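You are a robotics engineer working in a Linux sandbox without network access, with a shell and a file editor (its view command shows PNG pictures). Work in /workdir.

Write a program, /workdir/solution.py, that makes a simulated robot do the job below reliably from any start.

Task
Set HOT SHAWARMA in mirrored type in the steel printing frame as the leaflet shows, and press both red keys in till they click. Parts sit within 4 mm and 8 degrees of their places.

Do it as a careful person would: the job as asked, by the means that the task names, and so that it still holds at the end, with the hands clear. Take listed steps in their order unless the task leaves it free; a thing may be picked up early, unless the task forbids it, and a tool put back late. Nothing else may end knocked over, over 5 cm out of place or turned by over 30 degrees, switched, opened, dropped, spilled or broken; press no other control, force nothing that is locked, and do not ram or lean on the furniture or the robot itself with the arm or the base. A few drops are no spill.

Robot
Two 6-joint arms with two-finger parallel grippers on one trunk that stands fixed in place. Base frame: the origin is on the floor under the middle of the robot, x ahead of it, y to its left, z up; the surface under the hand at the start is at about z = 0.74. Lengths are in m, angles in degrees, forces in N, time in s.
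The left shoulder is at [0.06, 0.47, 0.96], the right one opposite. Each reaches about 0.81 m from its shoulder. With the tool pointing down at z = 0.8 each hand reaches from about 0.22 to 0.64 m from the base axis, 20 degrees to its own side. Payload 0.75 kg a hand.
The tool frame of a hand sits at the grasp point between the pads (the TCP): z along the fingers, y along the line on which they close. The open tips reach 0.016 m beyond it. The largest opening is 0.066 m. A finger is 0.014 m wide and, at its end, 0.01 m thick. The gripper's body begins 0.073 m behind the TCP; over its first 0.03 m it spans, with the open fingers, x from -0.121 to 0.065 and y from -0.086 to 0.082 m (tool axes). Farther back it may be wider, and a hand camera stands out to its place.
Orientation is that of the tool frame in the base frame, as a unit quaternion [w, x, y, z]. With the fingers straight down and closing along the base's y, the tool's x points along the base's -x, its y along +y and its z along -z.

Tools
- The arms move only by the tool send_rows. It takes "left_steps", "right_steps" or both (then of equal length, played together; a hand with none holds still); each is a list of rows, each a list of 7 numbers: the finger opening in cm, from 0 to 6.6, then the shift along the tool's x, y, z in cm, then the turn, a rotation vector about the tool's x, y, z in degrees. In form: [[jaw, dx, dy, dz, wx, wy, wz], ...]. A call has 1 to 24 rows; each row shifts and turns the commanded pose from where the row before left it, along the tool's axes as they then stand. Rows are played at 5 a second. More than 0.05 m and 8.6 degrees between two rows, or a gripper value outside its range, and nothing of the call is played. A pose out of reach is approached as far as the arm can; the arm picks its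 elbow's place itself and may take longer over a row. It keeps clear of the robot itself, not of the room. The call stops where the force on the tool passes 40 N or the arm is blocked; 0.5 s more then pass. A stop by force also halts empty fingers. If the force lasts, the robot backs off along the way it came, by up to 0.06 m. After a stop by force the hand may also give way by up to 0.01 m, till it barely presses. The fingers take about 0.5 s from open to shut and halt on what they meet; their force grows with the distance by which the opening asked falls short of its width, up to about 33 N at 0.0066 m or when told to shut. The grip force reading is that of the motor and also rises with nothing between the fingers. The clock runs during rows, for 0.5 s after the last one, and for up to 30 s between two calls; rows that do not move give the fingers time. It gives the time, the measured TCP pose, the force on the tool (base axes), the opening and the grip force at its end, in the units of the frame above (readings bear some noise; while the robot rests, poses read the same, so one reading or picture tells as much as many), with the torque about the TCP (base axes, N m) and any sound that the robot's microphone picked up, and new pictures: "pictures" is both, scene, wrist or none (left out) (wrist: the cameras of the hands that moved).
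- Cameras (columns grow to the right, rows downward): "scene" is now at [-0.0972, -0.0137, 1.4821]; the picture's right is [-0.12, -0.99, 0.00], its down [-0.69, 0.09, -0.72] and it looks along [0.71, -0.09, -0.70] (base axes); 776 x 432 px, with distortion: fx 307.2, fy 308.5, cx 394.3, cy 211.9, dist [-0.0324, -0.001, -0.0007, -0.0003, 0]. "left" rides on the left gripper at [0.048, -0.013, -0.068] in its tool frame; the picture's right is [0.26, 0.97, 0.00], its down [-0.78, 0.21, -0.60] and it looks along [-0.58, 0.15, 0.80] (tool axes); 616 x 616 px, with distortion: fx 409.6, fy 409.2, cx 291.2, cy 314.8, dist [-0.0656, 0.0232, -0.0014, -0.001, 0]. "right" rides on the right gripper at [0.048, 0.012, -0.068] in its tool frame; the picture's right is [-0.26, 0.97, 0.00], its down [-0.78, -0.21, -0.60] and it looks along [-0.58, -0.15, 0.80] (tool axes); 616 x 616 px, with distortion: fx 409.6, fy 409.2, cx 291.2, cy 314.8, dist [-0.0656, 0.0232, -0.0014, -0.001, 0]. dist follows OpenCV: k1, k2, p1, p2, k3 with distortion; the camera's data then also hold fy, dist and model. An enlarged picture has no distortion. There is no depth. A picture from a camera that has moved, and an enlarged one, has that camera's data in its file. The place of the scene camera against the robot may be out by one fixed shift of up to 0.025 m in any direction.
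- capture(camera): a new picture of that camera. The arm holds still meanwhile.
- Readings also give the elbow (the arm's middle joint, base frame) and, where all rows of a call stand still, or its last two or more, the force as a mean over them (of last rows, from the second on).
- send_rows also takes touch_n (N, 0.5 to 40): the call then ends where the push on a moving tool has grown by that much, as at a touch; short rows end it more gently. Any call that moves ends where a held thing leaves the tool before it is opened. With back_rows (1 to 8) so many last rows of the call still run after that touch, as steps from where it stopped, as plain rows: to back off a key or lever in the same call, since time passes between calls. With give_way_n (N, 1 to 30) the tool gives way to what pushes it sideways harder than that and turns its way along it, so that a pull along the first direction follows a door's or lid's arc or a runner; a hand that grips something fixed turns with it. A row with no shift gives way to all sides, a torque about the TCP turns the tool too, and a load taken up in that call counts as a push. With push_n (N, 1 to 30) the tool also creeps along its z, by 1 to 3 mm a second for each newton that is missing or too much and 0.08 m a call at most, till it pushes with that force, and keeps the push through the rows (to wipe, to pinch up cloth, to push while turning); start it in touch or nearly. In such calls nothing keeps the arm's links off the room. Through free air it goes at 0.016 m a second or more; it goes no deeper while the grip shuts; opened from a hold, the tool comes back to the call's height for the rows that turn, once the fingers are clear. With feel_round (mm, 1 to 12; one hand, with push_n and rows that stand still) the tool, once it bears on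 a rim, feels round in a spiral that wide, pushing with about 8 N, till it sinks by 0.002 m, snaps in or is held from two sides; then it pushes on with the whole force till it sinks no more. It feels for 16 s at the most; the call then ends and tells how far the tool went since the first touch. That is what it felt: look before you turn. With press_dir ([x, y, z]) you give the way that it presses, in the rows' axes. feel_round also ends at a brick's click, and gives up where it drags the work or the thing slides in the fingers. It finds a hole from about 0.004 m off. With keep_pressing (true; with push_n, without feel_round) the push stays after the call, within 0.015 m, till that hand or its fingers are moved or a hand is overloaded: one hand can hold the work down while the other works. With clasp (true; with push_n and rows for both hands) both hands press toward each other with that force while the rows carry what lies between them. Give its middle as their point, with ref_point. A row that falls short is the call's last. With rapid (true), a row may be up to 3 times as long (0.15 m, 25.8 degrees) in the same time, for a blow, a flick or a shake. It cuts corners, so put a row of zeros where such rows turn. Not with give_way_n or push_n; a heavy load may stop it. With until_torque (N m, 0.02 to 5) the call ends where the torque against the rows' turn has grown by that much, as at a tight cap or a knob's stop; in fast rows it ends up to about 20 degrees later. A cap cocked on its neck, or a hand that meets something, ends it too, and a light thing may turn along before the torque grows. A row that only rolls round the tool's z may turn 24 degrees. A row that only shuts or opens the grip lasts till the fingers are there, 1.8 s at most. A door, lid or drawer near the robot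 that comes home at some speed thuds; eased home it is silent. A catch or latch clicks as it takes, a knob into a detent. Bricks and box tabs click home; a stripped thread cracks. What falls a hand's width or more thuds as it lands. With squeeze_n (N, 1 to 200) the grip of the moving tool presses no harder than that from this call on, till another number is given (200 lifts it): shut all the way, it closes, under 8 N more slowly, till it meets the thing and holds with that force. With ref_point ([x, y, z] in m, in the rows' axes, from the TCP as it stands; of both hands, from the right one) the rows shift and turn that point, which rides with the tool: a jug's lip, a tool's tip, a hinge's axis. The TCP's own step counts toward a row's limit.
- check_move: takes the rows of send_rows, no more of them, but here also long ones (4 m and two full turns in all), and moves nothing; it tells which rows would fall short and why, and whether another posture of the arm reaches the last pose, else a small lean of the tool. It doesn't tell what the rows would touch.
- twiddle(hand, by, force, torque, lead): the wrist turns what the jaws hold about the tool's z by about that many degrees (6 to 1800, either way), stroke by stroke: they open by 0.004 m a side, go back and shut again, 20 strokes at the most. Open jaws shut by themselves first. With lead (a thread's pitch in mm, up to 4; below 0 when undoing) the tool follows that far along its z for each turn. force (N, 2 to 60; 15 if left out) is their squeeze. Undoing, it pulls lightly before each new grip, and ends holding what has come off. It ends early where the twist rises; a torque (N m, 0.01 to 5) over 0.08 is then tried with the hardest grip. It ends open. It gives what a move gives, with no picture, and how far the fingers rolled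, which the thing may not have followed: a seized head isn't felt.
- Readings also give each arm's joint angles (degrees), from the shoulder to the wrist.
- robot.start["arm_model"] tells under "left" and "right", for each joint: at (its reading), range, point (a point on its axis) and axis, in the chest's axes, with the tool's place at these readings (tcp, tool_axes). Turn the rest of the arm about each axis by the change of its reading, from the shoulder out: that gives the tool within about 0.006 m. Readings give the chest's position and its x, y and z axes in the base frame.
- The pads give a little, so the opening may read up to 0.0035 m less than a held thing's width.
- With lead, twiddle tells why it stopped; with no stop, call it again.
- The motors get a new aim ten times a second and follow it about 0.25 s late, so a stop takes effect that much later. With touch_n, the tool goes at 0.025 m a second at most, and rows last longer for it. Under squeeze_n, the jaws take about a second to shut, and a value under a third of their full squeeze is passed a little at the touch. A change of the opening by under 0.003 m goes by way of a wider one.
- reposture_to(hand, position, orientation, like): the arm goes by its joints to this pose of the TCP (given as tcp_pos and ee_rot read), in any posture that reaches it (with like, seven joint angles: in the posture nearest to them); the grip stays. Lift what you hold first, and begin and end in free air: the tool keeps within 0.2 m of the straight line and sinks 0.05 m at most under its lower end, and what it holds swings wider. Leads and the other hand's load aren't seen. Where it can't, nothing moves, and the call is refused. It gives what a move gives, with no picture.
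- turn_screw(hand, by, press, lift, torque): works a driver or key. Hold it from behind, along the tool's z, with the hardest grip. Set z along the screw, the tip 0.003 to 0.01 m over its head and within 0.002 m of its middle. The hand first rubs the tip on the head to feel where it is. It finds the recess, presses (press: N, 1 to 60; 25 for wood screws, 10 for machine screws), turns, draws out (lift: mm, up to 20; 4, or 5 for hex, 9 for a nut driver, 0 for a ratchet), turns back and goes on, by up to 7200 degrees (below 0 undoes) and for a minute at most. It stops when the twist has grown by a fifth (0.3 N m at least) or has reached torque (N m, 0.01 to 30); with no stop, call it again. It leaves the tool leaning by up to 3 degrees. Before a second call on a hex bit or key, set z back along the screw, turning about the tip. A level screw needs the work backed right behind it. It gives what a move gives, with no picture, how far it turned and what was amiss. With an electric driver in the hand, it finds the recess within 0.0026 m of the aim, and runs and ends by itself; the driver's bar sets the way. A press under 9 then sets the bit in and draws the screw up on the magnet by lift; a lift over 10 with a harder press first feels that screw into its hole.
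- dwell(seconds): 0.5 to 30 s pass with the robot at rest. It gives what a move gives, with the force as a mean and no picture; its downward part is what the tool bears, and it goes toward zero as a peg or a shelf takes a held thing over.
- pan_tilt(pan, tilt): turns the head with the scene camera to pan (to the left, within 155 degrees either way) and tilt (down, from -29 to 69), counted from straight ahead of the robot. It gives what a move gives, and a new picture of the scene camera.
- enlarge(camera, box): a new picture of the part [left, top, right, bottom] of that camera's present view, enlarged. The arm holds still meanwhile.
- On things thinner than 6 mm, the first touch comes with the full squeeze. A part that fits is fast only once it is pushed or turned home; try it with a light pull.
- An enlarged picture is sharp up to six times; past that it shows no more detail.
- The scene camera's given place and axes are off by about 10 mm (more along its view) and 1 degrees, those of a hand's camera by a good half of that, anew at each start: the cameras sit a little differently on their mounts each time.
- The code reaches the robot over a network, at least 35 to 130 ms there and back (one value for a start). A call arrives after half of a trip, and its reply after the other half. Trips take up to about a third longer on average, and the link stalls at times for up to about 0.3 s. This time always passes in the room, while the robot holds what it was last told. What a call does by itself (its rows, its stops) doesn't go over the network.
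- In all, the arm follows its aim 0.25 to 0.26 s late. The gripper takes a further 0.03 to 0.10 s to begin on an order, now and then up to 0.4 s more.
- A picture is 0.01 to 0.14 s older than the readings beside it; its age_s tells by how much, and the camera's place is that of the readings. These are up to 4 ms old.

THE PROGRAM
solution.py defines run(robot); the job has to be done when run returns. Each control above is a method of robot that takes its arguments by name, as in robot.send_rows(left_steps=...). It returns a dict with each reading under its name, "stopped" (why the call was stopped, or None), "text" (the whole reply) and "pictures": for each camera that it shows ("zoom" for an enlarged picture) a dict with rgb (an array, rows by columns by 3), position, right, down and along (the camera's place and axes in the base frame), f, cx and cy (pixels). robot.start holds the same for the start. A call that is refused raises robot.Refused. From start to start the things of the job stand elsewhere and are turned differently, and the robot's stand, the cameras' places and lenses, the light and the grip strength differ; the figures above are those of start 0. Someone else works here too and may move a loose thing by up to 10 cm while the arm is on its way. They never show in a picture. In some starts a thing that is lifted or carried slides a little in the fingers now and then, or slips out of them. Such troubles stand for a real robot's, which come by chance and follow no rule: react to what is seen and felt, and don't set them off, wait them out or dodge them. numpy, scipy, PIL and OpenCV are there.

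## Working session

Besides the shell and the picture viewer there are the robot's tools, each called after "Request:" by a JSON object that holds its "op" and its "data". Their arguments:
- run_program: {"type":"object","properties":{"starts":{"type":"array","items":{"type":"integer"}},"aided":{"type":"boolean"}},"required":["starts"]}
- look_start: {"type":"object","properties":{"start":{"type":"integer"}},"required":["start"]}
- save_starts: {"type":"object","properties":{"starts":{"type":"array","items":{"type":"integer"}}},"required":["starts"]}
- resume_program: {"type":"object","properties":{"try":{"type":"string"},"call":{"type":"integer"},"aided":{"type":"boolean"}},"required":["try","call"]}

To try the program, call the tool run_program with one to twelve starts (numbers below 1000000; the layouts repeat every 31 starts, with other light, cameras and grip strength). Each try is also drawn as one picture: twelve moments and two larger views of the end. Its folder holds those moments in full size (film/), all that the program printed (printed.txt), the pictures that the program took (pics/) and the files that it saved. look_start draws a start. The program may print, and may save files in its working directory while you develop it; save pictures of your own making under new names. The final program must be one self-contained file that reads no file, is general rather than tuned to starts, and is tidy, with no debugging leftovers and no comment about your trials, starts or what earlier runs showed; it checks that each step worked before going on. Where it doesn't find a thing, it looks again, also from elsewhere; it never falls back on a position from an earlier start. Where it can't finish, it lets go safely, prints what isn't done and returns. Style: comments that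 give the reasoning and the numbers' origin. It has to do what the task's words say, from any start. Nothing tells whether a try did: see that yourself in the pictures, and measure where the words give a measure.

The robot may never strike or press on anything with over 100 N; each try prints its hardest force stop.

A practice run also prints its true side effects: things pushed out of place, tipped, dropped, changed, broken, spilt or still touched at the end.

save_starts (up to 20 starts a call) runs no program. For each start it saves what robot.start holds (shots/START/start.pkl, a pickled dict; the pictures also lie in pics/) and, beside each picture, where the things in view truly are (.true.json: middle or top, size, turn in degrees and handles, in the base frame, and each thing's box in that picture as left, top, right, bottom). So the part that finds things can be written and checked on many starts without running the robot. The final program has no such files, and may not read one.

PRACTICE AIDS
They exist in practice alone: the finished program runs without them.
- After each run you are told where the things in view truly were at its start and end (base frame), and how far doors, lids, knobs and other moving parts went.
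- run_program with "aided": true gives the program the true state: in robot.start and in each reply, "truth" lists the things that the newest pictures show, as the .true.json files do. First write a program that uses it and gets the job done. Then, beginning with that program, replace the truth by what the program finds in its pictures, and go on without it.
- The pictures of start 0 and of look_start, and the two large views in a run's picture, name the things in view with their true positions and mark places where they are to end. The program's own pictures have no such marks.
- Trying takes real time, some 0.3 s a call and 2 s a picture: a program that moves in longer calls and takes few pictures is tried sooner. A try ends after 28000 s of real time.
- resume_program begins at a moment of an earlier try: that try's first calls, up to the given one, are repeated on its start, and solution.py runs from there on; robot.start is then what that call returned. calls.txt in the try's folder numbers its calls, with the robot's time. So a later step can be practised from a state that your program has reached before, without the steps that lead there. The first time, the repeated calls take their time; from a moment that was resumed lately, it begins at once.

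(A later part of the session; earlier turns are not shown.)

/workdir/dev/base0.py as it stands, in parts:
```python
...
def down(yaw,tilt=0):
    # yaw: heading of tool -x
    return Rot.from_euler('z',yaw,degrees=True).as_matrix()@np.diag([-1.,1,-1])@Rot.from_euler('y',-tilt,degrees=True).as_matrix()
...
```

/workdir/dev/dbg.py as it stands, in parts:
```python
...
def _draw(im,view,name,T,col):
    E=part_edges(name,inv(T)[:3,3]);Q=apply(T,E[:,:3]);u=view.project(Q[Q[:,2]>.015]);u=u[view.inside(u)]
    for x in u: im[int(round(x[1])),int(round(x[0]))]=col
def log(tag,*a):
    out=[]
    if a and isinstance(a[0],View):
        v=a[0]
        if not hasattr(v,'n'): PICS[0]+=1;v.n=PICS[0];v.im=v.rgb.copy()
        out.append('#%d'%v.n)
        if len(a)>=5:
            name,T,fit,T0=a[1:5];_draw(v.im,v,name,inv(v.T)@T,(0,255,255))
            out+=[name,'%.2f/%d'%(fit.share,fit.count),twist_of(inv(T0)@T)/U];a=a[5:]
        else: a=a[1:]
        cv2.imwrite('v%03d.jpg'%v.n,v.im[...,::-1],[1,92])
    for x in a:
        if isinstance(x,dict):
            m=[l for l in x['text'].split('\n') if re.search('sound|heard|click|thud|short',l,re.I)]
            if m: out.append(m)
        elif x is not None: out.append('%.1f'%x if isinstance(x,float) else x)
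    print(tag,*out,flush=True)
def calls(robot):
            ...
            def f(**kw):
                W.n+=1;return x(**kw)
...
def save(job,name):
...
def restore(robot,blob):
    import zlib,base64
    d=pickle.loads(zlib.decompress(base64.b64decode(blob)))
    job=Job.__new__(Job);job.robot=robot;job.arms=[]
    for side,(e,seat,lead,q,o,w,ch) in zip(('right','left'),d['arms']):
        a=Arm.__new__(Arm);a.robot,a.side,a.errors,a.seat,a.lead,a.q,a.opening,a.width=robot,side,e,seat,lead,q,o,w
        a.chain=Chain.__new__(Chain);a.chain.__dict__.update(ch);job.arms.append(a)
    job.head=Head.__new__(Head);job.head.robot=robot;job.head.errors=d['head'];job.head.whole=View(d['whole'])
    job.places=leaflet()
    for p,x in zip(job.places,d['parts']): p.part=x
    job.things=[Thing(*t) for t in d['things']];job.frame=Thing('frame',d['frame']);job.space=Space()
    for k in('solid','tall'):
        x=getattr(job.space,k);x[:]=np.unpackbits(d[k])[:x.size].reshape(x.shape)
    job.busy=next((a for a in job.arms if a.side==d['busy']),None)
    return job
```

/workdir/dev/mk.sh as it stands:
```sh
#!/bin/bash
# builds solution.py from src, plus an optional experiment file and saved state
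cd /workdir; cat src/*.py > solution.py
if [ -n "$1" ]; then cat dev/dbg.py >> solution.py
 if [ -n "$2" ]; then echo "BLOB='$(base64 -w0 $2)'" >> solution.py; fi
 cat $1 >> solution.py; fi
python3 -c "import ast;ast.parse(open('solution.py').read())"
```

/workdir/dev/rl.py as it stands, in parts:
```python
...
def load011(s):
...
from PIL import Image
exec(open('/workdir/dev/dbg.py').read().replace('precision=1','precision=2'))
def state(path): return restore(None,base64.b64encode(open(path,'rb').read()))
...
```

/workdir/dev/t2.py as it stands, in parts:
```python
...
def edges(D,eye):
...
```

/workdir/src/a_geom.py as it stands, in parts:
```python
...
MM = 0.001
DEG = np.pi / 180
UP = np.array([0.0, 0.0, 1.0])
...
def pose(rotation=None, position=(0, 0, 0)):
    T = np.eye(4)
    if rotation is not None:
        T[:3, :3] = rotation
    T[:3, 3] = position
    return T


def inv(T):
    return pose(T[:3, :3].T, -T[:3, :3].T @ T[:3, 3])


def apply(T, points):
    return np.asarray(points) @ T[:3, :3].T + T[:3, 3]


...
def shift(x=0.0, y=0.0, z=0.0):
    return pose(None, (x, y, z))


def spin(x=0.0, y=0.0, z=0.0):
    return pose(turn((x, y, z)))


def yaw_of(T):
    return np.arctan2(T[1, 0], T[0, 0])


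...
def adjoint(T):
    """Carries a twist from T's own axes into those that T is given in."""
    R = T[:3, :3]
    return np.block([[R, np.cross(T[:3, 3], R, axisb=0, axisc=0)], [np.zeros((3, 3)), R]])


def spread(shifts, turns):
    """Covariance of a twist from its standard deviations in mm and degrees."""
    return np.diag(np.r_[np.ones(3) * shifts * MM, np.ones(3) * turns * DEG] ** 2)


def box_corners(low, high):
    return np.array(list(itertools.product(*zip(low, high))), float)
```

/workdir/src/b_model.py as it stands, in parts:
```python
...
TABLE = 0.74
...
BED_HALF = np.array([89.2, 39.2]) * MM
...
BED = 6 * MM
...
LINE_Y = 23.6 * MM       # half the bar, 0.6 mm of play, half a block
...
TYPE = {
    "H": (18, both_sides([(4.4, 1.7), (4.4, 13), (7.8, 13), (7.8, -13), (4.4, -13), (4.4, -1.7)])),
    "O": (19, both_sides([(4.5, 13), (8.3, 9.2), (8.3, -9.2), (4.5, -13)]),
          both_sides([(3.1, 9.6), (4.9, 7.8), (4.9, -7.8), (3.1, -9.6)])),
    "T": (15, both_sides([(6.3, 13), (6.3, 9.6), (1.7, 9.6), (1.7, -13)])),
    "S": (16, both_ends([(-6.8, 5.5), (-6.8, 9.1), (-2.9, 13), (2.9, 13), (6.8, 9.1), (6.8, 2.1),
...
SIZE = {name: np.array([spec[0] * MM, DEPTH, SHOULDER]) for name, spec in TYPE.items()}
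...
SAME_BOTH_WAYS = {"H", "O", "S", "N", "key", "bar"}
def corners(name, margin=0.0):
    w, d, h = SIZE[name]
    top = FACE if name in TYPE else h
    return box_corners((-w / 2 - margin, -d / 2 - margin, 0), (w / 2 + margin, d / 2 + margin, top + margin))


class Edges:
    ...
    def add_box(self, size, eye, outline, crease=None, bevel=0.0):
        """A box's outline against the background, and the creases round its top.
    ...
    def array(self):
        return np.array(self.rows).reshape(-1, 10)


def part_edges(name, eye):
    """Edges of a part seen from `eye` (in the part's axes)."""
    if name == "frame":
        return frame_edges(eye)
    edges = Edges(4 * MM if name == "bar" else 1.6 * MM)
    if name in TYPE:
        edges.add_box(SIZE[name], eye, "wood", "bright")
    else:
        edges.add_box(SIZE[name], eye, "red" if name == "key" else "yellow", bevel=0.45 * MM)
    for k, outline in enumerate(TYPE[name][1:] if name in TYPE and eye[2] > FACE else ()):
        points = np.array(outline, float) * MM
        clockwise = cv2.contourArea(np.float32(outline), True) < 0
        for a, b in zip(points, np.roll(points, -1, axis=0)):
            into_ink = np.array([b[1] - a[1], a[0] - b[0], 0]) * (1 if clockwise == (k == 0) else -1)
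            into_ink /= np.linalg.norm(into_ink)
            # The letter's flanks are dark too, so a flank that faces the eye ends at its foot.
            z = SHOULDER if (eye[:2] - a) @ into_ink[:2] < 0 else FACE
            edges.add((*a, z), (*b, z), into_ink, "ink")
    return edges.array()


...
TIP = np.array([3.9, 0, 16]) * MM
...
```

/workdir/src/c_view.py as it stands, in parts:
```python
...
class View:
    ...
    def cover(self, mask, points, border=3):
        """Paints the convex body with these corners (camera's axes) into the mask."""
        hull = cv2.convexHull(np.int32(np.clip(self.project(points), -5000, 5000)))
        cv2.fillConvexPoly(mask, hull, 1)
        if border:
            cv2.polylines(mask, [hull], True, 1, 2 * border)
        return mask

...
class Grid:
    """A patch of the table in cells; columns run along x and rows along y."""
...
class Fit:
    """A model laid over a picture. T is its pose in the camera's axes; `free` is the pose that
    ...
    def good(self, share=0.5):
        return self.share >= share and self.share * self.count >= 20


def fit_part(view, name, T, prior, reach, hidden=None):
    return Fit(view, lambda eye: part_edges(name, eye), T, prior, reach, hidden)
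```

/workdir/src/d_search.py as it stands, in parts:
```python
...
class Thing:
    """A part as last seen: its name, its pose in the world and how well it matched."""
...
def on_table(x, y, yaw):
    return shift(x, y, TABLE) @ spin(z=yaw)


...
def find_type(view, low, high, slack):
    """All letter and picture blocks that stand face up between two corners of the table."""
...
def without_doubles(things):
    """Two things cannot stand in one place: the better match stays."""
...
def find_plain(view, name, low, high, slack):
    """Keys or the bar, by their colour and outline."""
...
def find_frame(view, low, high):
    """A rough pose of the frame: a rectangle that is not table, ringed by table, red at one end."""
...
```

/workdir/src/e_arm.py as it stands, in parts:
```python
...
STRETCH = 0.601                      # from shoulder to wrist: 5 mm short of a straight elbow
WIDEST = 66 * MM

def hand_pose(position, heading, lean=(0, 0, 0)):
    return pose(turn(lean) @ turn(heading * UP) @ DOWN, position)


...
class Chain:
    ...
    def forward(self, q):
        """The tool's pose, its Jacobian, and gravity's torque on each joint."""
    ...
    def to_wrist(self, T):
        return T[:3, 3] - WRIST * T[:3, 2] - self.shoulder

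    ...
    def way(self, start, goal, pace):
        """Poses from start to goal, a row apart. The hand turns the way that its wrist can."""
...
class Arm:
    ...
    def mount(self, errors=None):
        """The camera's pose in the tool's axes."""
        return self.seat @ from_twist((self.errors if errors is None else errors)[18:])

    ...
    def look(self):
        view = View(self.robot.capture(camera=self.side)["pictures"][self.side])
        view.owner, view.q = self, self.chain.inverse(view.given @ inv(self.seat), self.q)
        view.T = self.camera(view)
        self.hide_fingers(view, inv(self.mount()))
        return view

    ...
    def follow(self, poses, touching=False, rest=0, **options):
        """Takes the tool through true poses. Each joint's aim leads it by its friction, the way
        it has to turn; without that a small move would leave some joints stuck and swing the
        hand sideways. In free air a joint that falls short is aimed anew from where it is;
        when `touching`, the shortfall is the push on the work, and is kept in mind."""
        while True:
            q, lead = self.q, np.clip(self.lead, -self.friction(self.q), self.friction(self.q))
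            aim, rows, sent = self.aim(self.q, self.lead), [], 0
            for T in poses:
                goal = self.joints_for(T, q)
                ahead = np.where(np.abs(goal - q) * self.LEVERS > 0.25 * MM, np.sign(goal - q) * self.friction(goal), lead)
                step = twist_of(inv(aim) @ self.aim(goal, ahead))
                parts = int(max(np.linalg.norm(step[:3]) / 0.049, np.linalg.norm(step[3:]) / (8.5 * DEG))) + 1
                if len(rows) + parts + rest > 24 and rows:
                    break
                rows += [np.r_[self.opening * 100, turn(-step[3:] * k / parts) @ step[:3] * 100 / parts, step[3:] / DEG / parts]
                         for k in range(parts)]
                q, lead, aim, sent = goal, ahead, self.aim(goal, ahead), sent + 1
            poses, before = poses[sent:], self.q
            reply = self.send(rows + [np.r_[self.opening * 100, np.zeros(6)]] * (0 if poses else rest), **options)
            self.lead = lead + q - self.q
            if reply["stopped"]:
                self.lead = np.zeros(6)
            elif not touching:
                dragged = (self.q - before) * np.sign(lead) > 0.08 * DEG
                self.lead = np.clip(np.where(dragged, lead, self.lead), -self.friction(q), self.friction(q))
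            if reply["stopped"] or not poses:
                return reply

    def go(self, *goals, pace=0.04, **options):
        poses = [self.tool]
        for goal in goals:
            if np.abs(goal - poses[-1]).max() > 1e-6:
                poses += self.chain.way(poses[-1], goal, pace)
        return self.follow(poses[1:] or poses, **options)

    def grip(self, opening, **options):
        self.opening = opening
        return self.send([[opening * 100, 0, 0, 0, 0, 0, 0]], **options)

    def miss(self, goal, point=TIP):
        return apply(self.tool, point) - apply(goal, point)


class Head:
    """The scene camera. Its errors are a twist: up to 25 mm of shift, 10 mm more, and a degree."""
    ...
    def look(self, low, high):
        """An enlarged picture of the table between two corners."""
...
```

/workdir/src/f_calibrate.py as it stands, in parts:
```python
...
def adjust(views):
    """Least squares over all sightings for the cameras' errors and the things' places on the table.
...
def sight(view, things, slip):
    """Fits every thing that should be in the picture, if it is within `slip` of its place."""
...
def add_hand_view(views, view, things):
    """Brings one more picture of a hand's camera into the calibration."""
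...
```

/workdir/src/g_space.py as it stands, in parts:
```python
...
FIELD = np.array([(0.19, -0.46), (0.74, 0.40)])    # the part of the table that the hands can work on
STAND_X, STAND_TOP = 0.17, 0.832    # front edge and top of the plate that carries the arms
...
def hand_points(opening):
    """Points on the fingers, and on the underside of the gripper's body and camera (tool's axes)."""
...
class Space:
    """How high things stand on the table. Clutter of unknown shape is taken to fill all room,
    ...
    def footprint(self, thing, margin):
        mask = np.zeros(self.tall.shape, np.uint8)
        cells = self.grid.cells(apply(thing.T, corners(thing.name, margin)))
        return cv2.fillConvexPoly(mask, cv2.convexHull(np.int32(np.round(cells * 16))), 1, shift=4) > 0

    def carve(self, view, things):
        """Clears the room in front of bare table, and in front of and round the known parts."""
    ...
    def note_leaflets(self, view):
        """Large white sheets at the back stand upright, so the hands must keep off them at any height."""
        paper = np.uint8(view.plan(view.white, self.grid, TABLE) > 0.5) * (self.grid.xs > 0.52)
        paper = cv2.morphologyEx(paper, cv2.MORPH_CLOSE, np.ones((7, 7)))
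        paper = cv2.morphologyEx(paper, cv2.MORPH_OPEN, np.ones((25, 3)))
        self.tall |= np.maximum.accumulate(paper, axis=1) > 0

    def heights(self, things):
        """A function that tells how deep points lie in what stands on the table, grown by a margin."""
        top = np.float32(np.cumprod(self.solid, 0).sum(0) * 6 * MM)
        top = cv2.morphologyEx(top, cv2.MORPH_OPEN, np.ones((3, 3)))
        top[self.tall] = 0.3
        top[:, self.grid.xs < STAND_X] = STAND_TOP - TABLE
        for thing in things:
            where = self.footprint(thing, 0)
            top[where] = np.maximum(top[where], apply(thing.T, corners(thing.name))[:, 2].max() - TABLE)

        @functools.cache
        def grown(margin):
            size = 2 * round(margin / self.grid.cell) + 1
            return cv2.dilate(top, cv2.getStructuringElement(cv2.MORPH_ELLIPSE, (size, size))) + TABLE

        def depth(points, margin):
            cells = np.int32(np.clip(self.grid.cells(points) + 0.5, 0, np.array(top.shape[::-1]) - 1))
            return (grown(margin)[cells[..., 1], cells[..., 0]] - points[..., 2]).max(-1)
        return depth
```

```bash
cd /workdir && python3 - <<'EOF'
p='src/g_space.py';s=open(p).read()
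s=s[:s.index('    def heights(self, things):')].rstrip()+'''


class Relief:
    """The table's height map with these things on it."""

    def __init__(self, space, things):
        self.grid, self.grown = space.grid, {}
        top = np.float32(np.cumprod(space.solid, 0).sum(0) * 6 * MM)
        self.top = cv2.morphologyEx(top, cv2.MORPH_OPEN, np.ones((3, 3))) + np.float32(TABLE)
        x, y = np.meshgrid(self.grid.xs, self.grid.ys)
        self.top[x < STAND_X] = STAND_TOP
        self.top[np.hypot(x - 0.06, np.abs(y) - 0.47) < 0.12] = 0.92    # the arms' own feet
        for thing in things:
            where = space.footprint(thing, 0)
            self.top[where] = np.maximum(self.top[where], apply(thing.T, corners(thing.name))[:, 2].max())
        outside, inside = (cv2.distanceTransform(np.uint8(m), cv2.DIST_L2, 3) for m in (~space.tall, space.tall))
        self.leaflets = (np.minimum(outside, 100) - inside) * self.grid.cell

    def read(self, image, points):
        cells = np.int32(np.clip(self.grid.cells(points) + 0.5, 0, np.array(image.shape[::-1]) - 1))
        return image[cells[..., 1], cells[..., 0]]

    def headroom(self, points, margin):
        """The least height of the points over anything within `margin` to their sides."""
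        size = 2 * round(margin / self.grid.cell) + 1
        if size not in self.grown:
            self.grown[size] = cv2.dilate(self.top, cv2.getStructuringElement(cv2.MORPH_ELLIPSE, (size, size)))
        return (points[..., 2] - self.read(self.grown[size], points)).min(-1)

    def leeway(self, points):
        """The least distance of the points from a leaflet."""
        return self.read(self.leaflets, points).min(-1)
'''
open(p,'w').write(s)

p='src/e_arm.py';s=open(p).read()
s=s.replace('''def hand_pose(''','''class Trouble(Exception):
    """A step did not work out, and the robot has to look again before it goes on."""


def hand_pose(''',1)
s=s.replace('''            if reply["stopped"]:
                self.lead = np.zeros(6)
            elif not touching:
''','''            if reply["stopped"]:
                self.lead = self.DROOP * self.chain.forward(self.q)[2]    # the aim is now the measured pose
                raise Trouble(reply["stopped"])
            if not touching:
''')
s=s.replace('''            if reply["stopped"] or not poses:
''','''            if not poses:
''')
open(p,'w').write(s)

p='src/b_model.py';s=open(p).read()
s=s.replace("bevel=0.45 * MM","bevel=(0.6 if name == \"key\" else 0.2) * MM")
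open(p,'w').write(s)
EOF
cat > src/h_plan.py <<'EOF'


# ----------------------------------------------------------------------------
# Choosing an arm, a grasp and a way. Costs are 0 for what is easy and infinite for
# what cannot be done; setting a part down to grip it anew costs 8.
# ----------------------------------------------------------------------------

class Place:
    """Where a part belongs, in the frame's axes, and the place before it in its line."""

    def __init__(self, name, T, before=None):
        self.name, self.T, self.before = name, T, before
        self.part = None    # once it is filled: the part's pose as last seen, in the frame's axes

    def gap(self):
        """How far the part stands short of being packed against the closed end."""
        return self.T[0, 3] - self.part[0, 3]


def leaflet():
    """The places in the leaflet's order. Lines are filled from the end without the red marks."""
    lines = []
    for y, names in ((LINE_Y, ["spit", *"HOT", "spit", "key"]), (-LINE_Y, [*"SHAWARMA", "key"])):
        line, x = [], BED_HALF[0]
        for name in names:
            # Both spits turn their thick end to the word between them.
            yaw = np.pi if name == "spit" and not line else 0.0
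            line.append(Place(name, shift(x - SIZE[name][0] / 2, y, BED) @ spin(z=yaw), line[-1] if line else None))
            x -= SIZE[name][0]
        lines.append(line)
    return [Place("bar", shift(z=BED)), *lines[0][:-1], *lines[1][:-1], lines[0][-1], lines[1][-1]]


class Grasp:
    """A pinch from above, with the hand turned by `quarter` right angles against the part: even
    ones take it across the line, as the frame demands. Leaning the fingers outwards gains reach."""

    def __init__(self, arm, name, quarter, tilt, height):
        self.arm, self.name, self.quarter, self.tilt = arm, name, quarter, tilt
        self.width = SIZE[name][1 - quarter % 2]
        self.opening = min(self.width + 12 * MM, WIDEST)
        self.cost = (tilt / (20 * DEG)) ** 2
        # A leaning finger's pad lies behind its tip, and the tip's lower corner under its middle.
        tip = (3 * MM * np.tan(tilt), 0, height + 5 * MM * abs(np.sin(tilt)))
        self.tool = spin(z=quarter * np.pi / 2) @ hand_pose(tip, 0, (0, -tilt, 0)) @ shift(*-TIP)    # in the part's axes

    @classmethod
    def all(cls, arms, name, quarters):
        # At 10 mm a block sinks almost to the bed before the fingertips meet the rim.
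        height = 2.5 * MM if name == "bar" else 10 * MM
        return [cls(arm, name, quarter, tilt * DEG, height) for arm in arms for quarter in quarters for tilt in range(-15, 46, 5)]

    def load(self):
        return apply(inv(self.tool), box_corners(*corners(self.name)[[0, -1]], 9 if self.name == "bar" else 3))


class Entry:
    """How a held part goes into a slot with less play than the arm has scatter. It is rolled so that
    one edge hangs lower; that edge dips into the slot, well clear of its walls, and is brought
    sideways against one of them; there the part rights itself and goes down. Nothing slides under
    load, for the soft arm would stick. The bar is also pitched, to find one notch before the other.

    Steps are (x, y, z) of the part's underside from its place in mm, x towards the end that it is
    to touch and y towards its low side, then the shares of the full roll and pitch."""

    def __init__(self, place, grasp, yaw, side):
        self.place, self.grasp, self.side = place, grasp, side
        self.facing = pose(place.T[:3, :3]) @ spin(z=yaw)
        bar = place.name == "bar"
        self.end = -np.sign((self.facing @ grasp.tool)[0, 0]) if bar else 1    # of the bar, the end in view
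        self.roll, self.pitch = (15 * DEG, 2 * DEG) if bar else (11 * DEG, 0)
        # Pushing against the loose bar widens the slot.
        self.cost = 3.0 * (side * place.T[1, 3] > 0)

    def tool(self, frame, x, y, z, rolled=0, pitched=0):
        return (frame @ shift(*self.place.T[:3, 3]) @ shift(self.end * x * MM, self.side * y * MM, z * MM)
                @ spin(x=-self.side * self.roll * rolled) @ spin(y=self.end * self.pitch * pitched) @ self.facing @ self.grasp.tool)

    def where(self, frame):
        part = inv(frame) @ self.grasp.arm.tool @ inv(self.grasp.tool)
        return (part[:3, 3] - self.place.T[:3, 3]) * (self.end, self.side, 1) / MM


def strain(arm, T):
    """How awkward a pose of the tool is for the arm."""
    stretch = np.linalg.norm(arm.chain.to_wrist(T))
    twist = abs(arm.chain.bearing(T)[1]) if 0.2 < stretch < STRETCH else np.inf
    if twist > 160 * DEG:
        return np.inf
    return (max(stretch - 0.54, 0) / 0.035) ** 2 + (max(twist - 135 * DEG, 0) / (20 * DEG)) ** 2


def crowding(relief, T, opening=None):
    """How near the hand comes to other things; the fingers count if their opening is given."""
    fingers, body = (apply(T, points) for points in hand_points(opening or 0.0))
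    cost = np.interp(relief.leeway(body), (0, 5 * MM, 20 * MM), (np.inf, 6, 0))
    tests = [(body, 5, 1, np.inf), (body, 10, 5, 5), (body, 20, 12, 1)]
    tests += [(fingers, 0, 0, np.inf), (fingers, 2.5, 0, 12), (fingers, 5, 0, 3)] if opening else []
    return cost + sum(price for points, margin, over, price in tests if relief.headroom(points, margin * MM) < over * MM)


def picks(arms, thing, relief, quarters):
    """The grasps that can take a thing from where it is, with their costs."""
    costs = {g: g.cost + strain(g.arm, thing.T @ g.tool) for g in Grasp.all(arms, thing.name, quarters)}
    costs = {g: cost + crowding(relief, thing.T @ g.tool, g.opening) for g, cost in costs.items() if cost < np.inf}
    return {g: cost for g, cost in costs.items() if cost < np.inf}


def best_entry(grasp, place, frame, relief):
    best = (np.inf, None)
    for yaw, side in itertools.product((0, np.pi) if place.name in SAME_BOTH_WAYS else (0,), (-1, 1)):
        entry = Entry(place, grasp, yaw, side)
        poses = [entry.tool(frame, -4, -4, 12, 1), entry.tool(frame, 2, 2, 3)]
        cost = entry.cost + 2 * max(strain(grasp.arm, T) for T in poses)
        if cost < best[0]:
            best = min(best, (cost + max(crowding(relief, T) for T in poses), entry), key=lambda o: o[0])
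    return best


def best_rest(firsts, seconds, near, relief):
    """Where on the bare table one of the first grasps can leave a part for one of the second.
    Both are given with their costs; the answer is the cost, the first grasp and the part's pose."""
    def few(costs):
        kinds = {}
        for grasp in sorted(costs, key=costs.get):
            kinds.setdefault((grasp.arm, grasp.quarter), (costs[grasp], grasp))
        return list(kinds.values())

    firsts, seconds = few(firsts), few(seconds)
    spots = Grid((0.25, -0.33), (0.56, 0.3), 0.02).points(TABLE + MM).reshape(-1, 3)
    spots = spots[relief.headroom(spots[:, None], 22 * MM) > 0]
    options = []
    for spot, yaw in itertools.product(spots[::len(spots) // 70 + 1], np.arange(0, 360, 30) * DEG):
        T = on_table(*spot[:2], yaw)
        (a, first), (b, second) = (min(((cost + strain(g.arm, T @ g.tool), g) for cost, g in grasps), key=lambda o: o[0], default=(np.inf, None))
                                   for grasps in (firsts, seconds))
        options.append((a + b + 6 * np.linalg.norm(spot - near), first, second, T))
    best = (np.inf, None, None)
    for cost, first, second, T in sorted(options, key=lambda o: o[0]):
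        if cost < best[0] and relief.headroom(apply(T @ first.tool, first.load()) + MM * UP, 10 * MM) > 0:
            cost += sum(crowding(relief, T @ g.tool, g.opening) for g in (first, second))
            best = min(best, (cost, first, T), key=lambda o: o[0])
    return best


def route(arm, goal, relief, load):
    """Poses from where the tool is to the goal, high enough for hand and load to clear everything
    by 12 mm. Near a leaflet the hand may have to draw back before it turns."""
    start = arm.tool
    hand = np.vstack([*hand_points(max(arm.opening, round(arm.width, 2))), *load])
    best = (np.inf, None)
    for back in (0, 0.05, 0.1, 0.16):
        stops = [start] + [shift(x=-np.clip(T[0, 3] - 0.38, 0, back)) @ T for T in (start, goal)] + [goal]
        poses = [start] + [T for a, b in zip(stops, stops[1:]) for T in arm.chain.way(a, b, 0.015)]
        points = np.array([apply(T, hand) for T in poses])
        lift, leeway = np.clip(12 * MM - relief.headroom(points, 10 * MM).min(), 0, 0.15), relief.leeway(points)
        cost = lift + 0.1 * back + 20 * max(0, min(leeway[0], leeway[-1], 0.02) - leeway.min() - 3 * MM)
        if cost < best[0]:
            best = (cost, [shift(z=lift) @ T for T in stops] + [goal])
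    return best[1]
EOF
python3 - <<'EOF'
p='/workdir/src/a_geom.py';s=open(p).read()
s=s.replace('''def box_corners(low, high):
    return np.array(list(itertools.product(*zip(low, high))), float)''','''def box_corners(low, high, count=2):
    """A box's corners, or a lattice of so many points each way."""
    return np.array(list(itertools.product(*np.linspace(low, high, count).T)))''')
open(p,'w').write(s)
EOF
cat > src/i_job.py <<'EOF'


# ----------------------------------------------------------------------------
# The job
# ----------------------------------------------------------------------------

def flat(T):
    return on_table(T[0, 3], T[1, 3], yaw_of(T))


def fit_near(view, name, starts, doubt, hidden=None, face=False):
    """Fits a part that is expected at the first of these poses, or else at one of the others, give or
    take `doubt`. The pose found includes what is left of the camera's error at this posture,
    which is just what the next short move has to allow for."""
    best = None
    for T in starts:
        seen = inv(view.T) @ T
        carry = adjoint(inv(seen))
        reach = np.clip(1.2 * np.sqrt(doubt[0, 0]) * view.f[0] / max(seen[2, 3], 0.1), 4, 16)
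        fit = fit_part(view, name, seen, doubt + carry @ spread(1, 0.3) @ carry.T, reach, hidden, face)
        if best is None or fit.good(best.share):
            best = fit
        if best.good(0.8):
            break
    return view.T @ best.T, best


def around(T, step):
    return [T @ shift(x * step, y * step) for x, y in itertools.product((0, 1, -1), repeat=2)]


def covering(view, things):
    """The pixels that the fingers and these things hide."""
    hidden = view.hidden.copy()
    for thing in things:
        seen = apply(inv(view.T) @ thing.T, corners(thing.name, 1 * MM))
        if seen[:, 2].min() > 0.01:
            view.cover(hidden, seen)
    return hidden


class Job:
    def __init__(self, robot):
        self.robot = robot
        self.arms = [Arm(robot, side) for side in ("right", "left")]
        self.places, self.things, self.frame, self.space = leaflet(), [], None, Space()
        self.busy = None    # the arm that is out over the table
        self.held = None    # its grasp, while it holds a part

    # ---- knowing what is where

    def set_parts(self, frame=None):
        frame = self.frame.T if frame is None else frame
        return [Thing(place.name, frame @ place.part) for place in self.places if place.part is not None]

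    def everything(self):
        return [self.frame, *self.things, *self.set_parts()] if self.frame else []

    def relief(self, without=None):
        return Relief(self.space, [thing for thing in self.everything() if thing is not without])

    def is_loose(self, thing):
        """Tells a part on the table from one in the frame, or from its picture on the leaflet."""
        return not (self.space.footprint(thing, 0) & (self.space.tall | self.space.footprint(self.frame, -3 * MM))).any()

    def survey(self):
        """Looks over the table with the scene camera: once whole, then enlarged in four parts."""
        self.clear()
        slack = spread([0, 0, 3], [0.5, 0.5, 0])
        views = [self.head.look(*FIELD)]
        self.space.note_leaflets(views[0])
        self.frame = find_frame(views[0], *FIELD)
        for slip in (3, 1.5):
            self.frame.T = flat(fit_near(views[0], "frame", [self.frame.T], spread([slip, slip, 0], [0, 0, slip / 2]),
                                         covering(views[0], self.set_parts()))[0])
        found = find_plain(views[0], "bar", *FIELD, slack)
        (x0, y0), (x1, y1) = FIELD
        for xs, ys in itertools.product(((x0, 0.46), (0.40, x1)), ((y0, 0.03), (-0.07, y1))):
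            views.append(self.head.look(*zip(xs, ys)))
            found += find_type(views[-1], *FIELD, slack) + find_plain(views[-1], "key", *FIELD, slack)
        self.things = [Thing(thing.name, flat(thing.T), thing.score) for thing in without_doubles(found) if self.is_loose(thing)]
        for view in views:
            self.space.carve(view, self.everything())
        log("survey", self.frame.at / MM, "".join(sorted(t.name[0] for t in self.things)))
        return views

    def calibrate(self, views):
        """Each hand looks at the blocks in postures as unlike each other as those of the work."""
        for view in views:
            view.sightings = sight(view, self.things, 4 * MM)
        adjust(views)
        relief = self.relief()
        for arm in self.arms:
            shoulder, side = arm.chain.shoulder, np.sign(arm.chain.shoulder[1])
            blocks = np.array([t.at for t in self.things if t.name in TYPE])
            blocks = blocks[np.argsort(np.linalg.norm(blocks - shoulder, axis=1))[:11]]
            middle, far, own, across = blocks.mean(0), *(blocks[np.argmax(blocks[:, :2] @ d)] for d in ((1, 0), (0, side), (0, -side)))
            for at, twist, tilt in ((middle, 0, 0), (middle, 70, 15), (far, -30, 25), (own, -110, 0), (own, 20, 0),
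                                    (middle, 130, 0), (across, 20, 30), (middle, -140, 5)):
                bearing = np.arctan2(*(at - shoulder)[1::-1])
                out, heading = np.array([np.cos(bearing), np.sin(bearing), 0]), bearing + twist * DEG * side
                T = hand_pose((at[0] - 0.03 * np.cos(heading), at[1] - 0.03 * np.sin(heading), TABLE + 0.11),
                              heading, np.cross(out, UP) * tilt * DEG)
                for _ in range(30):
                    if strain(arm, T) > 2 or relief.leeway(apply(T, hand_points(WIDEST)[1])) < 0.035:
                        T = shift(*-0.01 * out) @ T
                self.travel(arm, T)
                add_hand_view(views, arm.look(), self.things)
        # What was measured with the scene camera's errors still unknown is measured again.
        self.clear()
        self.space = Space()
        self.survey()
        for view in views:
            self.space.carve(view, self.everything())

    # ---- moving about

    def travel(self, arm, goal):
        if self.busy is not arm:
            self.clear()
        self.busy = arm
        arm.go(*route(arm, goal, self.relief(), [self.held.load()] if self.held else []))

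    def clear(self):
        """Takes the working hand up and out to its own side, where it hides nothing."""
        arm = self.busy
        if arm:
            arm.go(shift(z=max(0, TABLE + 0.14 - arm.tool[2, 3])) @ arm.tool)
            arm.opening = 0 if self.held else WIDEST
            self.travel(arm, hand_pose((0.3, 0.52 * np.sign(arm.chain.shoulder[1]), 1.02), 0))
            self.busy = None

    def settle(self, arm, goal, within):
        """Repeats a move in free air till the fingertips are near enough, and tells if they are."""
        for _ in range(3):
            if np.linalg.norm(arm.miss(goal)) > within:
                arm.go(goal)
        return np.linalg.norm(arm.miss(goal)) < 2 * within

    # ---- handling

    def pick(self, thing, grasp):
        arm = grasp.arm
        arm.opening = grasp.opening
        self.travel(arm, shift(z=0.04) @ thing.T @ grasp.tool)
        view = arm.look()
        T, fit = fit_near(view, thing.name, around(thing.T, 4 * MM), spread([3, 3, 0], [0, 0, 3]))
        log("pick", view, thing.name, T, fit, thing.T)
        if not fit.good(0.65):
            raise Trouble(f"the {thing.name} is not where it was")
        thing.T, goal = flat(T), T @ grasp.tool
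        arm.go(shift(z=0.02) @ goal, pace=0.015)
        self.settle(arm, shift(z=0.02) @ goal, 2.5 * MM)
        arm.go(goal, pace=0.008)
        if not self.settle(arm, goal, 1.5 * MM):
            raise Trouble(f"the fingers do not get down beside the {thing.name}")
        arm.grip(0)
        if abs(arm.width - grasp.width + 1 * MM) > 2.5 * MM:
            raise Trouble(f"the fingers did not close squarely on the {thing.name}")
        self.things.remove(thing)
        self.held = grasp
        arm.go(shift(z=0.035) @ arm.tool, pace=0.015)

    def look_holding(self):
        """A picture, and how the part sits in the fingers: the pads fix it sideways, but it may slide or swing."""
        grasp, arm = self.held, self.held.arm
        view, carry = arm.look(), adjoint(grasp.tool)
        doubt = carry @ spread([2.5, 0.5, 2.5], [1, 3, 1]) @ carry.T
        fits = []
        for slid, swung in itertools.product((0, 2, -2, 4, -4, 6, -6, 9), (0, 5, -5)):
            # Slides along the line of sight hardly show, so the guesses lie across it.
            moved = shift(0.85 * slid * MM, 0, 0.5 * slid * MM) @ shift(*TIP) @ spin(y=swung * DEG) @ shift(*-TIP)
            fits.append(fit_part(view, grasp.name, inv(arm.mount()) @ moved @ inv(grasp.tool), doubt, 8))
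            if fits[-1].good(0.8):
                break
        fit = max(fits, key=lambda fit: fit.share)
        log("held", view, grasp.name, view.T @ fit.T, fit, view.T @ inv(arm.mount()) @ inv(grasp.tool))
        if fit.good():
            grasp.tool = inv(arm.mount() @ fit.T)
        view.hidden = covering(view, [Thing(grasp.name, view.T @ inv(grasp.tool @ arm.mount()))])
        return view

    def release(self):
        arm = self.held.arm
        arm.go(arm.tool)
        arm.grip(self.held.width + 7 * MM)
        self.held = None
        arm.go(shift(z=0.03) @ arm.tool, pace=0.01)

    def set_down(self, T):
        grasp, arm = self.held, self.held.arm
        self.travel(arm, shift(z=0.035) @ T @ grasp.tool)
        self.look_holding()
        arm.go(shift(z=8 * MM) @ T @ grasp.tool, pace=0.015)
        arm.go(shift(z=-1 * MM) @ T @ grasp.tool, pace=0.004, touching=True)
        if arm.miss(T @ grasp.tool)[2] > 5 * MM:
            raise Trouble(f"the {grasp.name} does not get down to the table")
        self.things.append(Thing(grasp.name, flat(arm.tool @ inv(grasp.tool))))
        self.release()

    def frame_pose(self, view):
        T = self.frame.T
        for slip in (2.5, 1):
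            T, fit = fit_near(view, "frame", [T], spread([slip, slip, 0], [0, 0, slip / 3]), covering(view, self.set_parts(T)))
        log("frame", view, "frame", T, fit, self.frame.T)
        if fit.count > 30 and fit.share < 0.4:
            raise Trouble("the frame is not where it was")
        self.frame.T = flat(T)
        return T

    def insert(self, entry):
        place, arm = entry.place, self.held.arm
        x = -4 - (max(place.before.gap() / MM, 0) if place.before else 0)
        if place.name == "bar":
            free = (x, -4, 20, 1, 1)
            steps = [(x, -4, 15, 1, 1), (3, -4, 14.5, 1, 1), (2.5, -4, 11.5, 1), (2, 3, 11.5, 1), (1, 2.5, 7, 0.4), (0, 0.5, 1, 0)]
        elif place.name == "key":
            # Its slot is short as well, so it goes down along the last block.
            free = (x, -4, 18, 1)
            steps = [(2, -4, 17, 1), (2, -4, 12, 1), (2, 3, 12, 1), (1.5, 2.5, 8, 0.4), (0.5, 1, 3, 0)]
        else:
            free = (x, -4, 19, 1)
            steps = [(x, -4, 12, 1), (x, 3, 12, 1), (x, 2.5, 8, 0.4), (x, 1, 4, 0), (3, 0.5, 3.5, 0)]
        for _ in range(3):
            self.travel(arm, entry.tool(self.frame.T, x, -4, 32, 1, 1))
            frame = self.frame_pose(self.look_holding())
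            arm.go(entry.tool(frame, *free), pace=0.008)
            self.settle(arm, entry.tool(frame, *free), 1.8 * MM)
            trace = [entry.where(frame)]
            for step in steps:
                reply = arm.go(entry.tool(frame, *step), pace=0.003, touching=True)
                trace.append(entry.where(frame))
                log("", reply)
                if entry.where(frame)[2] > step[2] + 3:
                    break
            log("steps", *trace)
            if entry.where(frame)[2] < 7.5:
                break
            log("stuck", arm.look())
            arm.go(shift(z=0.025) @ arm.tool, pace=0.008)
        else:
            raise Trouble(f"the {place.name} does not go into its place")
        part = shift(place.T[0, 3] + entry.end * entry.where(frame)[0] * MM, *place.T[1:3, 3]) @ entry.facing
        self.release()
        self.check_place(arm.look(), place, part)

    def check_place(self, view, place, part):
        place.part = part
        frame = self.frame_pose(view)
        starts = [frame @ shift(x * MM) @ part for x in (0, -2, 2, -5, -8)]
        T, fit = fit_near(view, place.name, starts, spread([2, 0.7, 1.5], 1.5), face=True)
        log("placed", view, place.name, T, fit, frame @ shift(*place.T[:3, 3]) @ pose(part[:3, :3]))
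        if fit.good(0.55) and place.name != "bar":
            place.part = shift((inv(frame) @ T)[0, 3] - part[0, 3]) @ part

    def press(self, place):
        top = self.frame.T @ shift(-1.5 * MM, 0, SIZE["key"][2]) @ shift(*place.part[:3, 3])
        relief, options = self.relief(), []
        for arm, quarter, tilt in itertools.product(self.arms, (0, 2), range(0, 21, 5)):
            T = top @ spin(z=quarter * np.pi / 2) @ hand_pose((0, 0, 0), 0, (0, -tilt * DEG, 0)) @ shift(*-TIP)
            options.append((strain(arm, T) + crowding(relief, T) + (tilt / 10) ** 2 + 0.3 * (arm is not self.busy), arm, T))
        _, arm, T = min(options, key=lambda o: o[0])
        arm.opening = 10 * MM
        self.travel(arm, shift(z=0.02) @ T)
        arm.go(shift(z=8 * MM) @ T)
        self.settle(arm, shift(z=8 * MM) @ T, 1.2 * MM)
        for z in (2, -2, -6, -10, -15, -20, -25, -30):
            reply = arm.go(shift(z=z * MM) @ T, touching=True, pace=0.003)
            log("press", z, arm.miss(T) / MM, arm.force, reply)
            if "click" in reply["text"] or arm.force[2] > 30:
                break
        arm.go(shift(z=0.03) @ T)
        self.check_place(arm.look(), place, place.part)

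    # ---- deciding

    def advance(self, place):
        """One move towards filling a place: straight into it, or to a spot where the part can be gripped better."""
        things = [thing for thing in self.things if thing.name == place.name]
        if not things:
            raise Trouble(f"no {place.name} is to be seen")
        relief, options = self.relief(), []
        entries = {(g.arm, g.quarter, g.tilt): (*best_entry(g, place, self.frame.T, relief), g)
                   for g in Grasp.all(self.arms, place.name, (0, 2))}
        for thing in things:
            for g, cost in picks(self.arms, thing, self.relief(thing), (0, 2)).items():
                more, entry, same = entries[g.arm, g.quarter, g.tilt]
                options.append((cost + more + 0.3 * (g.arm is not self.busy), thing, same, entry))
        for thing in things if min([o[0] for o in options], default=np.inf) > 9 else ():
            relief = self.relief(thing)
            firsts = picks(self.arms, thing, relief, (0, 2) if place.name == "bar" else range(4))
            cost, grasp, T = best_rest(firsts, {g: more + g.cost for more, _, g in entries.values()}, thing.at, relief)
            options.append((cost + 8, thing, grasp, T))
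        cost, thing, grasp, goal = min(options, key=lambda o: o[0])
        if cost == np.inf:
            raise Trouble(f"no hand can take the {place.name}")
        log("plan", place.name, cost, grasp.arm.side, grasp.quarter, grasp.tilt / DEG, goal.cost if isinstance(goal, Entry) else goal[:2, 3] / MM)
        self.pick(thing, grasp)
        if isinstance(goal, Entry):
            self.insert(goal)
        else:
            self.set_down(goal)

    def recover(self):
        """After a trouble: hands clear and a fresh look; a part that is still held is set down."""
        arm = self.busy
        if self.held and arm.width < self.held.width - 4 * MM:
            self.held = None
        if arm and not self.held:
            arm.grip(min(max(arm.width + 7 * MM, arm.opening), WIDEST))
            arm.go(shift(z=0.03) @ arm.tool)
            log("after trouble", arm.look())
        self.survey()
        if self.held:
            self.set_down(best_rest({self.held: 0}, {self.held: 0}, self.frame.at, self.relief())[2])

    def fill(self, place):
        for _ in range(5):
            try:
                self.advance(place)
            except Trouble as trouble:
                log("TROUBLE", str(trouble), self.busy and self.busy.tool[:3, 3] / MM)
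                self.recover()
            if place.part is not None:
                return True

    def prepare(self):
        for self.busy in self.arms:
            self.clear()
        self.head = Head(self.robot)
        self.calibrate(self.survey())
EOF
python3 - <<'EOF'
p='/workdir/src/c_view.py';s=open(p).read()
s=s.replace('''def fit_part(view, name, T, prior, reach, hidden=None):
    return Fit(view, lambda eye: part_edges(name, eye), T, prior, reach, hidden)''','''def fit_part(view, name, T, prior, reach, hidden=None, face=False):
    return Fit(view, lambda eye: part_edges(name, eye, face), T, prior, reach, hidden)''')
open(p,'w').write(s)
p='/workdir/src/b_model.py';s=open(p).read()
s=s.replace('''def part_edges(name, eye):
    """Edges of a part seen from `eye` (in the part's axes)."""''','''def part_edges(name, eye, face=False):
    """Edges of a part seen from `eye` (in the part's axes). Of a block in its line only the `face` shows."""''')
s=s.replace('''    if name in TYPE:
        edges.add_box(SIZE[name], eye, "wood", "bright")
    else:
        edges.add_box(SIZE[name], eye, "red" if name == "key" else "yellow", bevel=(0.6 if name == "key" else 0.2) * MM)
''','''    if name not in TYPE:
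        edges.add_box(SIZE[name], eye, "red" if name == "key" else "yellow", bevel=(0.6 if name == "key" else 0.2) * MM)
    elif not face:
        edges.add_box(SIZE[name], eye, "wood", "bright")
''')
open(p,'w').write(s)
p='/workdir/dev/dbg.py';s=open(p).read()
s=s.replace("    print(tag,*out,flush=True)","    if tag or out: print(tag,*out,flush=True)")
s=s.replace("        cv2.imwrite('v%03d.jpg'%v.n,v.im[...,::-1],[1,92])","        cv2.imwrite('v%03d.jpg'%v.n,v.im[...,::-1],[1,92])")
s=s.replace("_draw(v.im,v,name,inv(v.T)@T,(0,255,255))","_draw(v.im,v,name,inv(v.T)@T,(0,255,255));pickle.dump((tag,name,T,T0,fit.share,v.T,v.given,np.packbits(v.hidden),v.n),open('fits.pkl','ab'))")
s=s.replace("    job.busy=next(","    job.held=None;job.busy=next(")
s=s.replace("def log(tag,*a):","import builtins,io\ndef print(*a,**k):\n    k.pop('flush',0)\n    with open('log.txt','a') as f: builtins.print(*a,**k,file=f)\ndef log(tag,*a):")
open(p,'w').write(s)
p='/workdir/dev/rl.py';s=open(p).read()
s=s.replace("replace('precision=1','precision=2'))","replace('precision=1','precision=2'));print=builtins.print")
open(p,'w').write(s)
EOF
cat > dev/x8.py <<'EOF'
def run(robot):
    robot=calls(robot);t=time.time()
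    job=Job(robot);job.prepare();print('time',time.time()-t);save(job,'cal')
    for k,p in enumerate(job.places):
        if not job.fill(p): builtins.print('FAILED',k,p.name);save(job,'fail');break
        if p.name=='key': job.press(p)
        if k in(13,): save(job,'p%d'%k)
    job.clear();print('time',time.time()-t)
    log('end',job.head.look(job.frame.at[:2]-.13,job.frame.at[:2]+.13))
EOF
dev/mk.sh dev/x8.py
cd dev && cat > t27.py <<'EOF'
from rl import *
import time
class Done(Exception): pass
for s in (0,5,12):
    views,things,arms=load011(s)
    job=Job.__new__(Job);job.arms=[arms['right'],arms['left']];job.places=leaflet();job.space=Space();job.busy=None
    for v in views: job.space.carve(v,things)
    job.space.note_leaflets(views[0])
    job.frame=things[0];job.things=[t for t in things[1:] if t.at[0]<.68]
    def pick(t,g): job.things.remove(t);job.held=g
    def insert(e): e.place.part=e.place.T
    def set_down(T): job.things.append(Thing(job.held.name,T))
    job.pick,job.insert,job.set_down=pick,insert,set_down
    def log(tag,*a): print(a[0],'%.1f'%a[1],a[2][0],a[3],round(a[4]),a[5],end=' | ')
    t0=time.time()
    for place in job.places:
        for _ in range(3):
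            if place.part is None:
                try: job.advance(place)
                except Trouble as t: print(t);break
    print(time.time()-t0)
EOF
python3 t27.py
```

```text
Traceback (most recent call last):
  File "/workdir/dev/t27.py", line 19, in <module>
    try: job.advance(place)
         ~~~~~~~~~~~^^^^^^^
  File "<string>", line 1463, in advance
NameError: name 'log' is not defined
```

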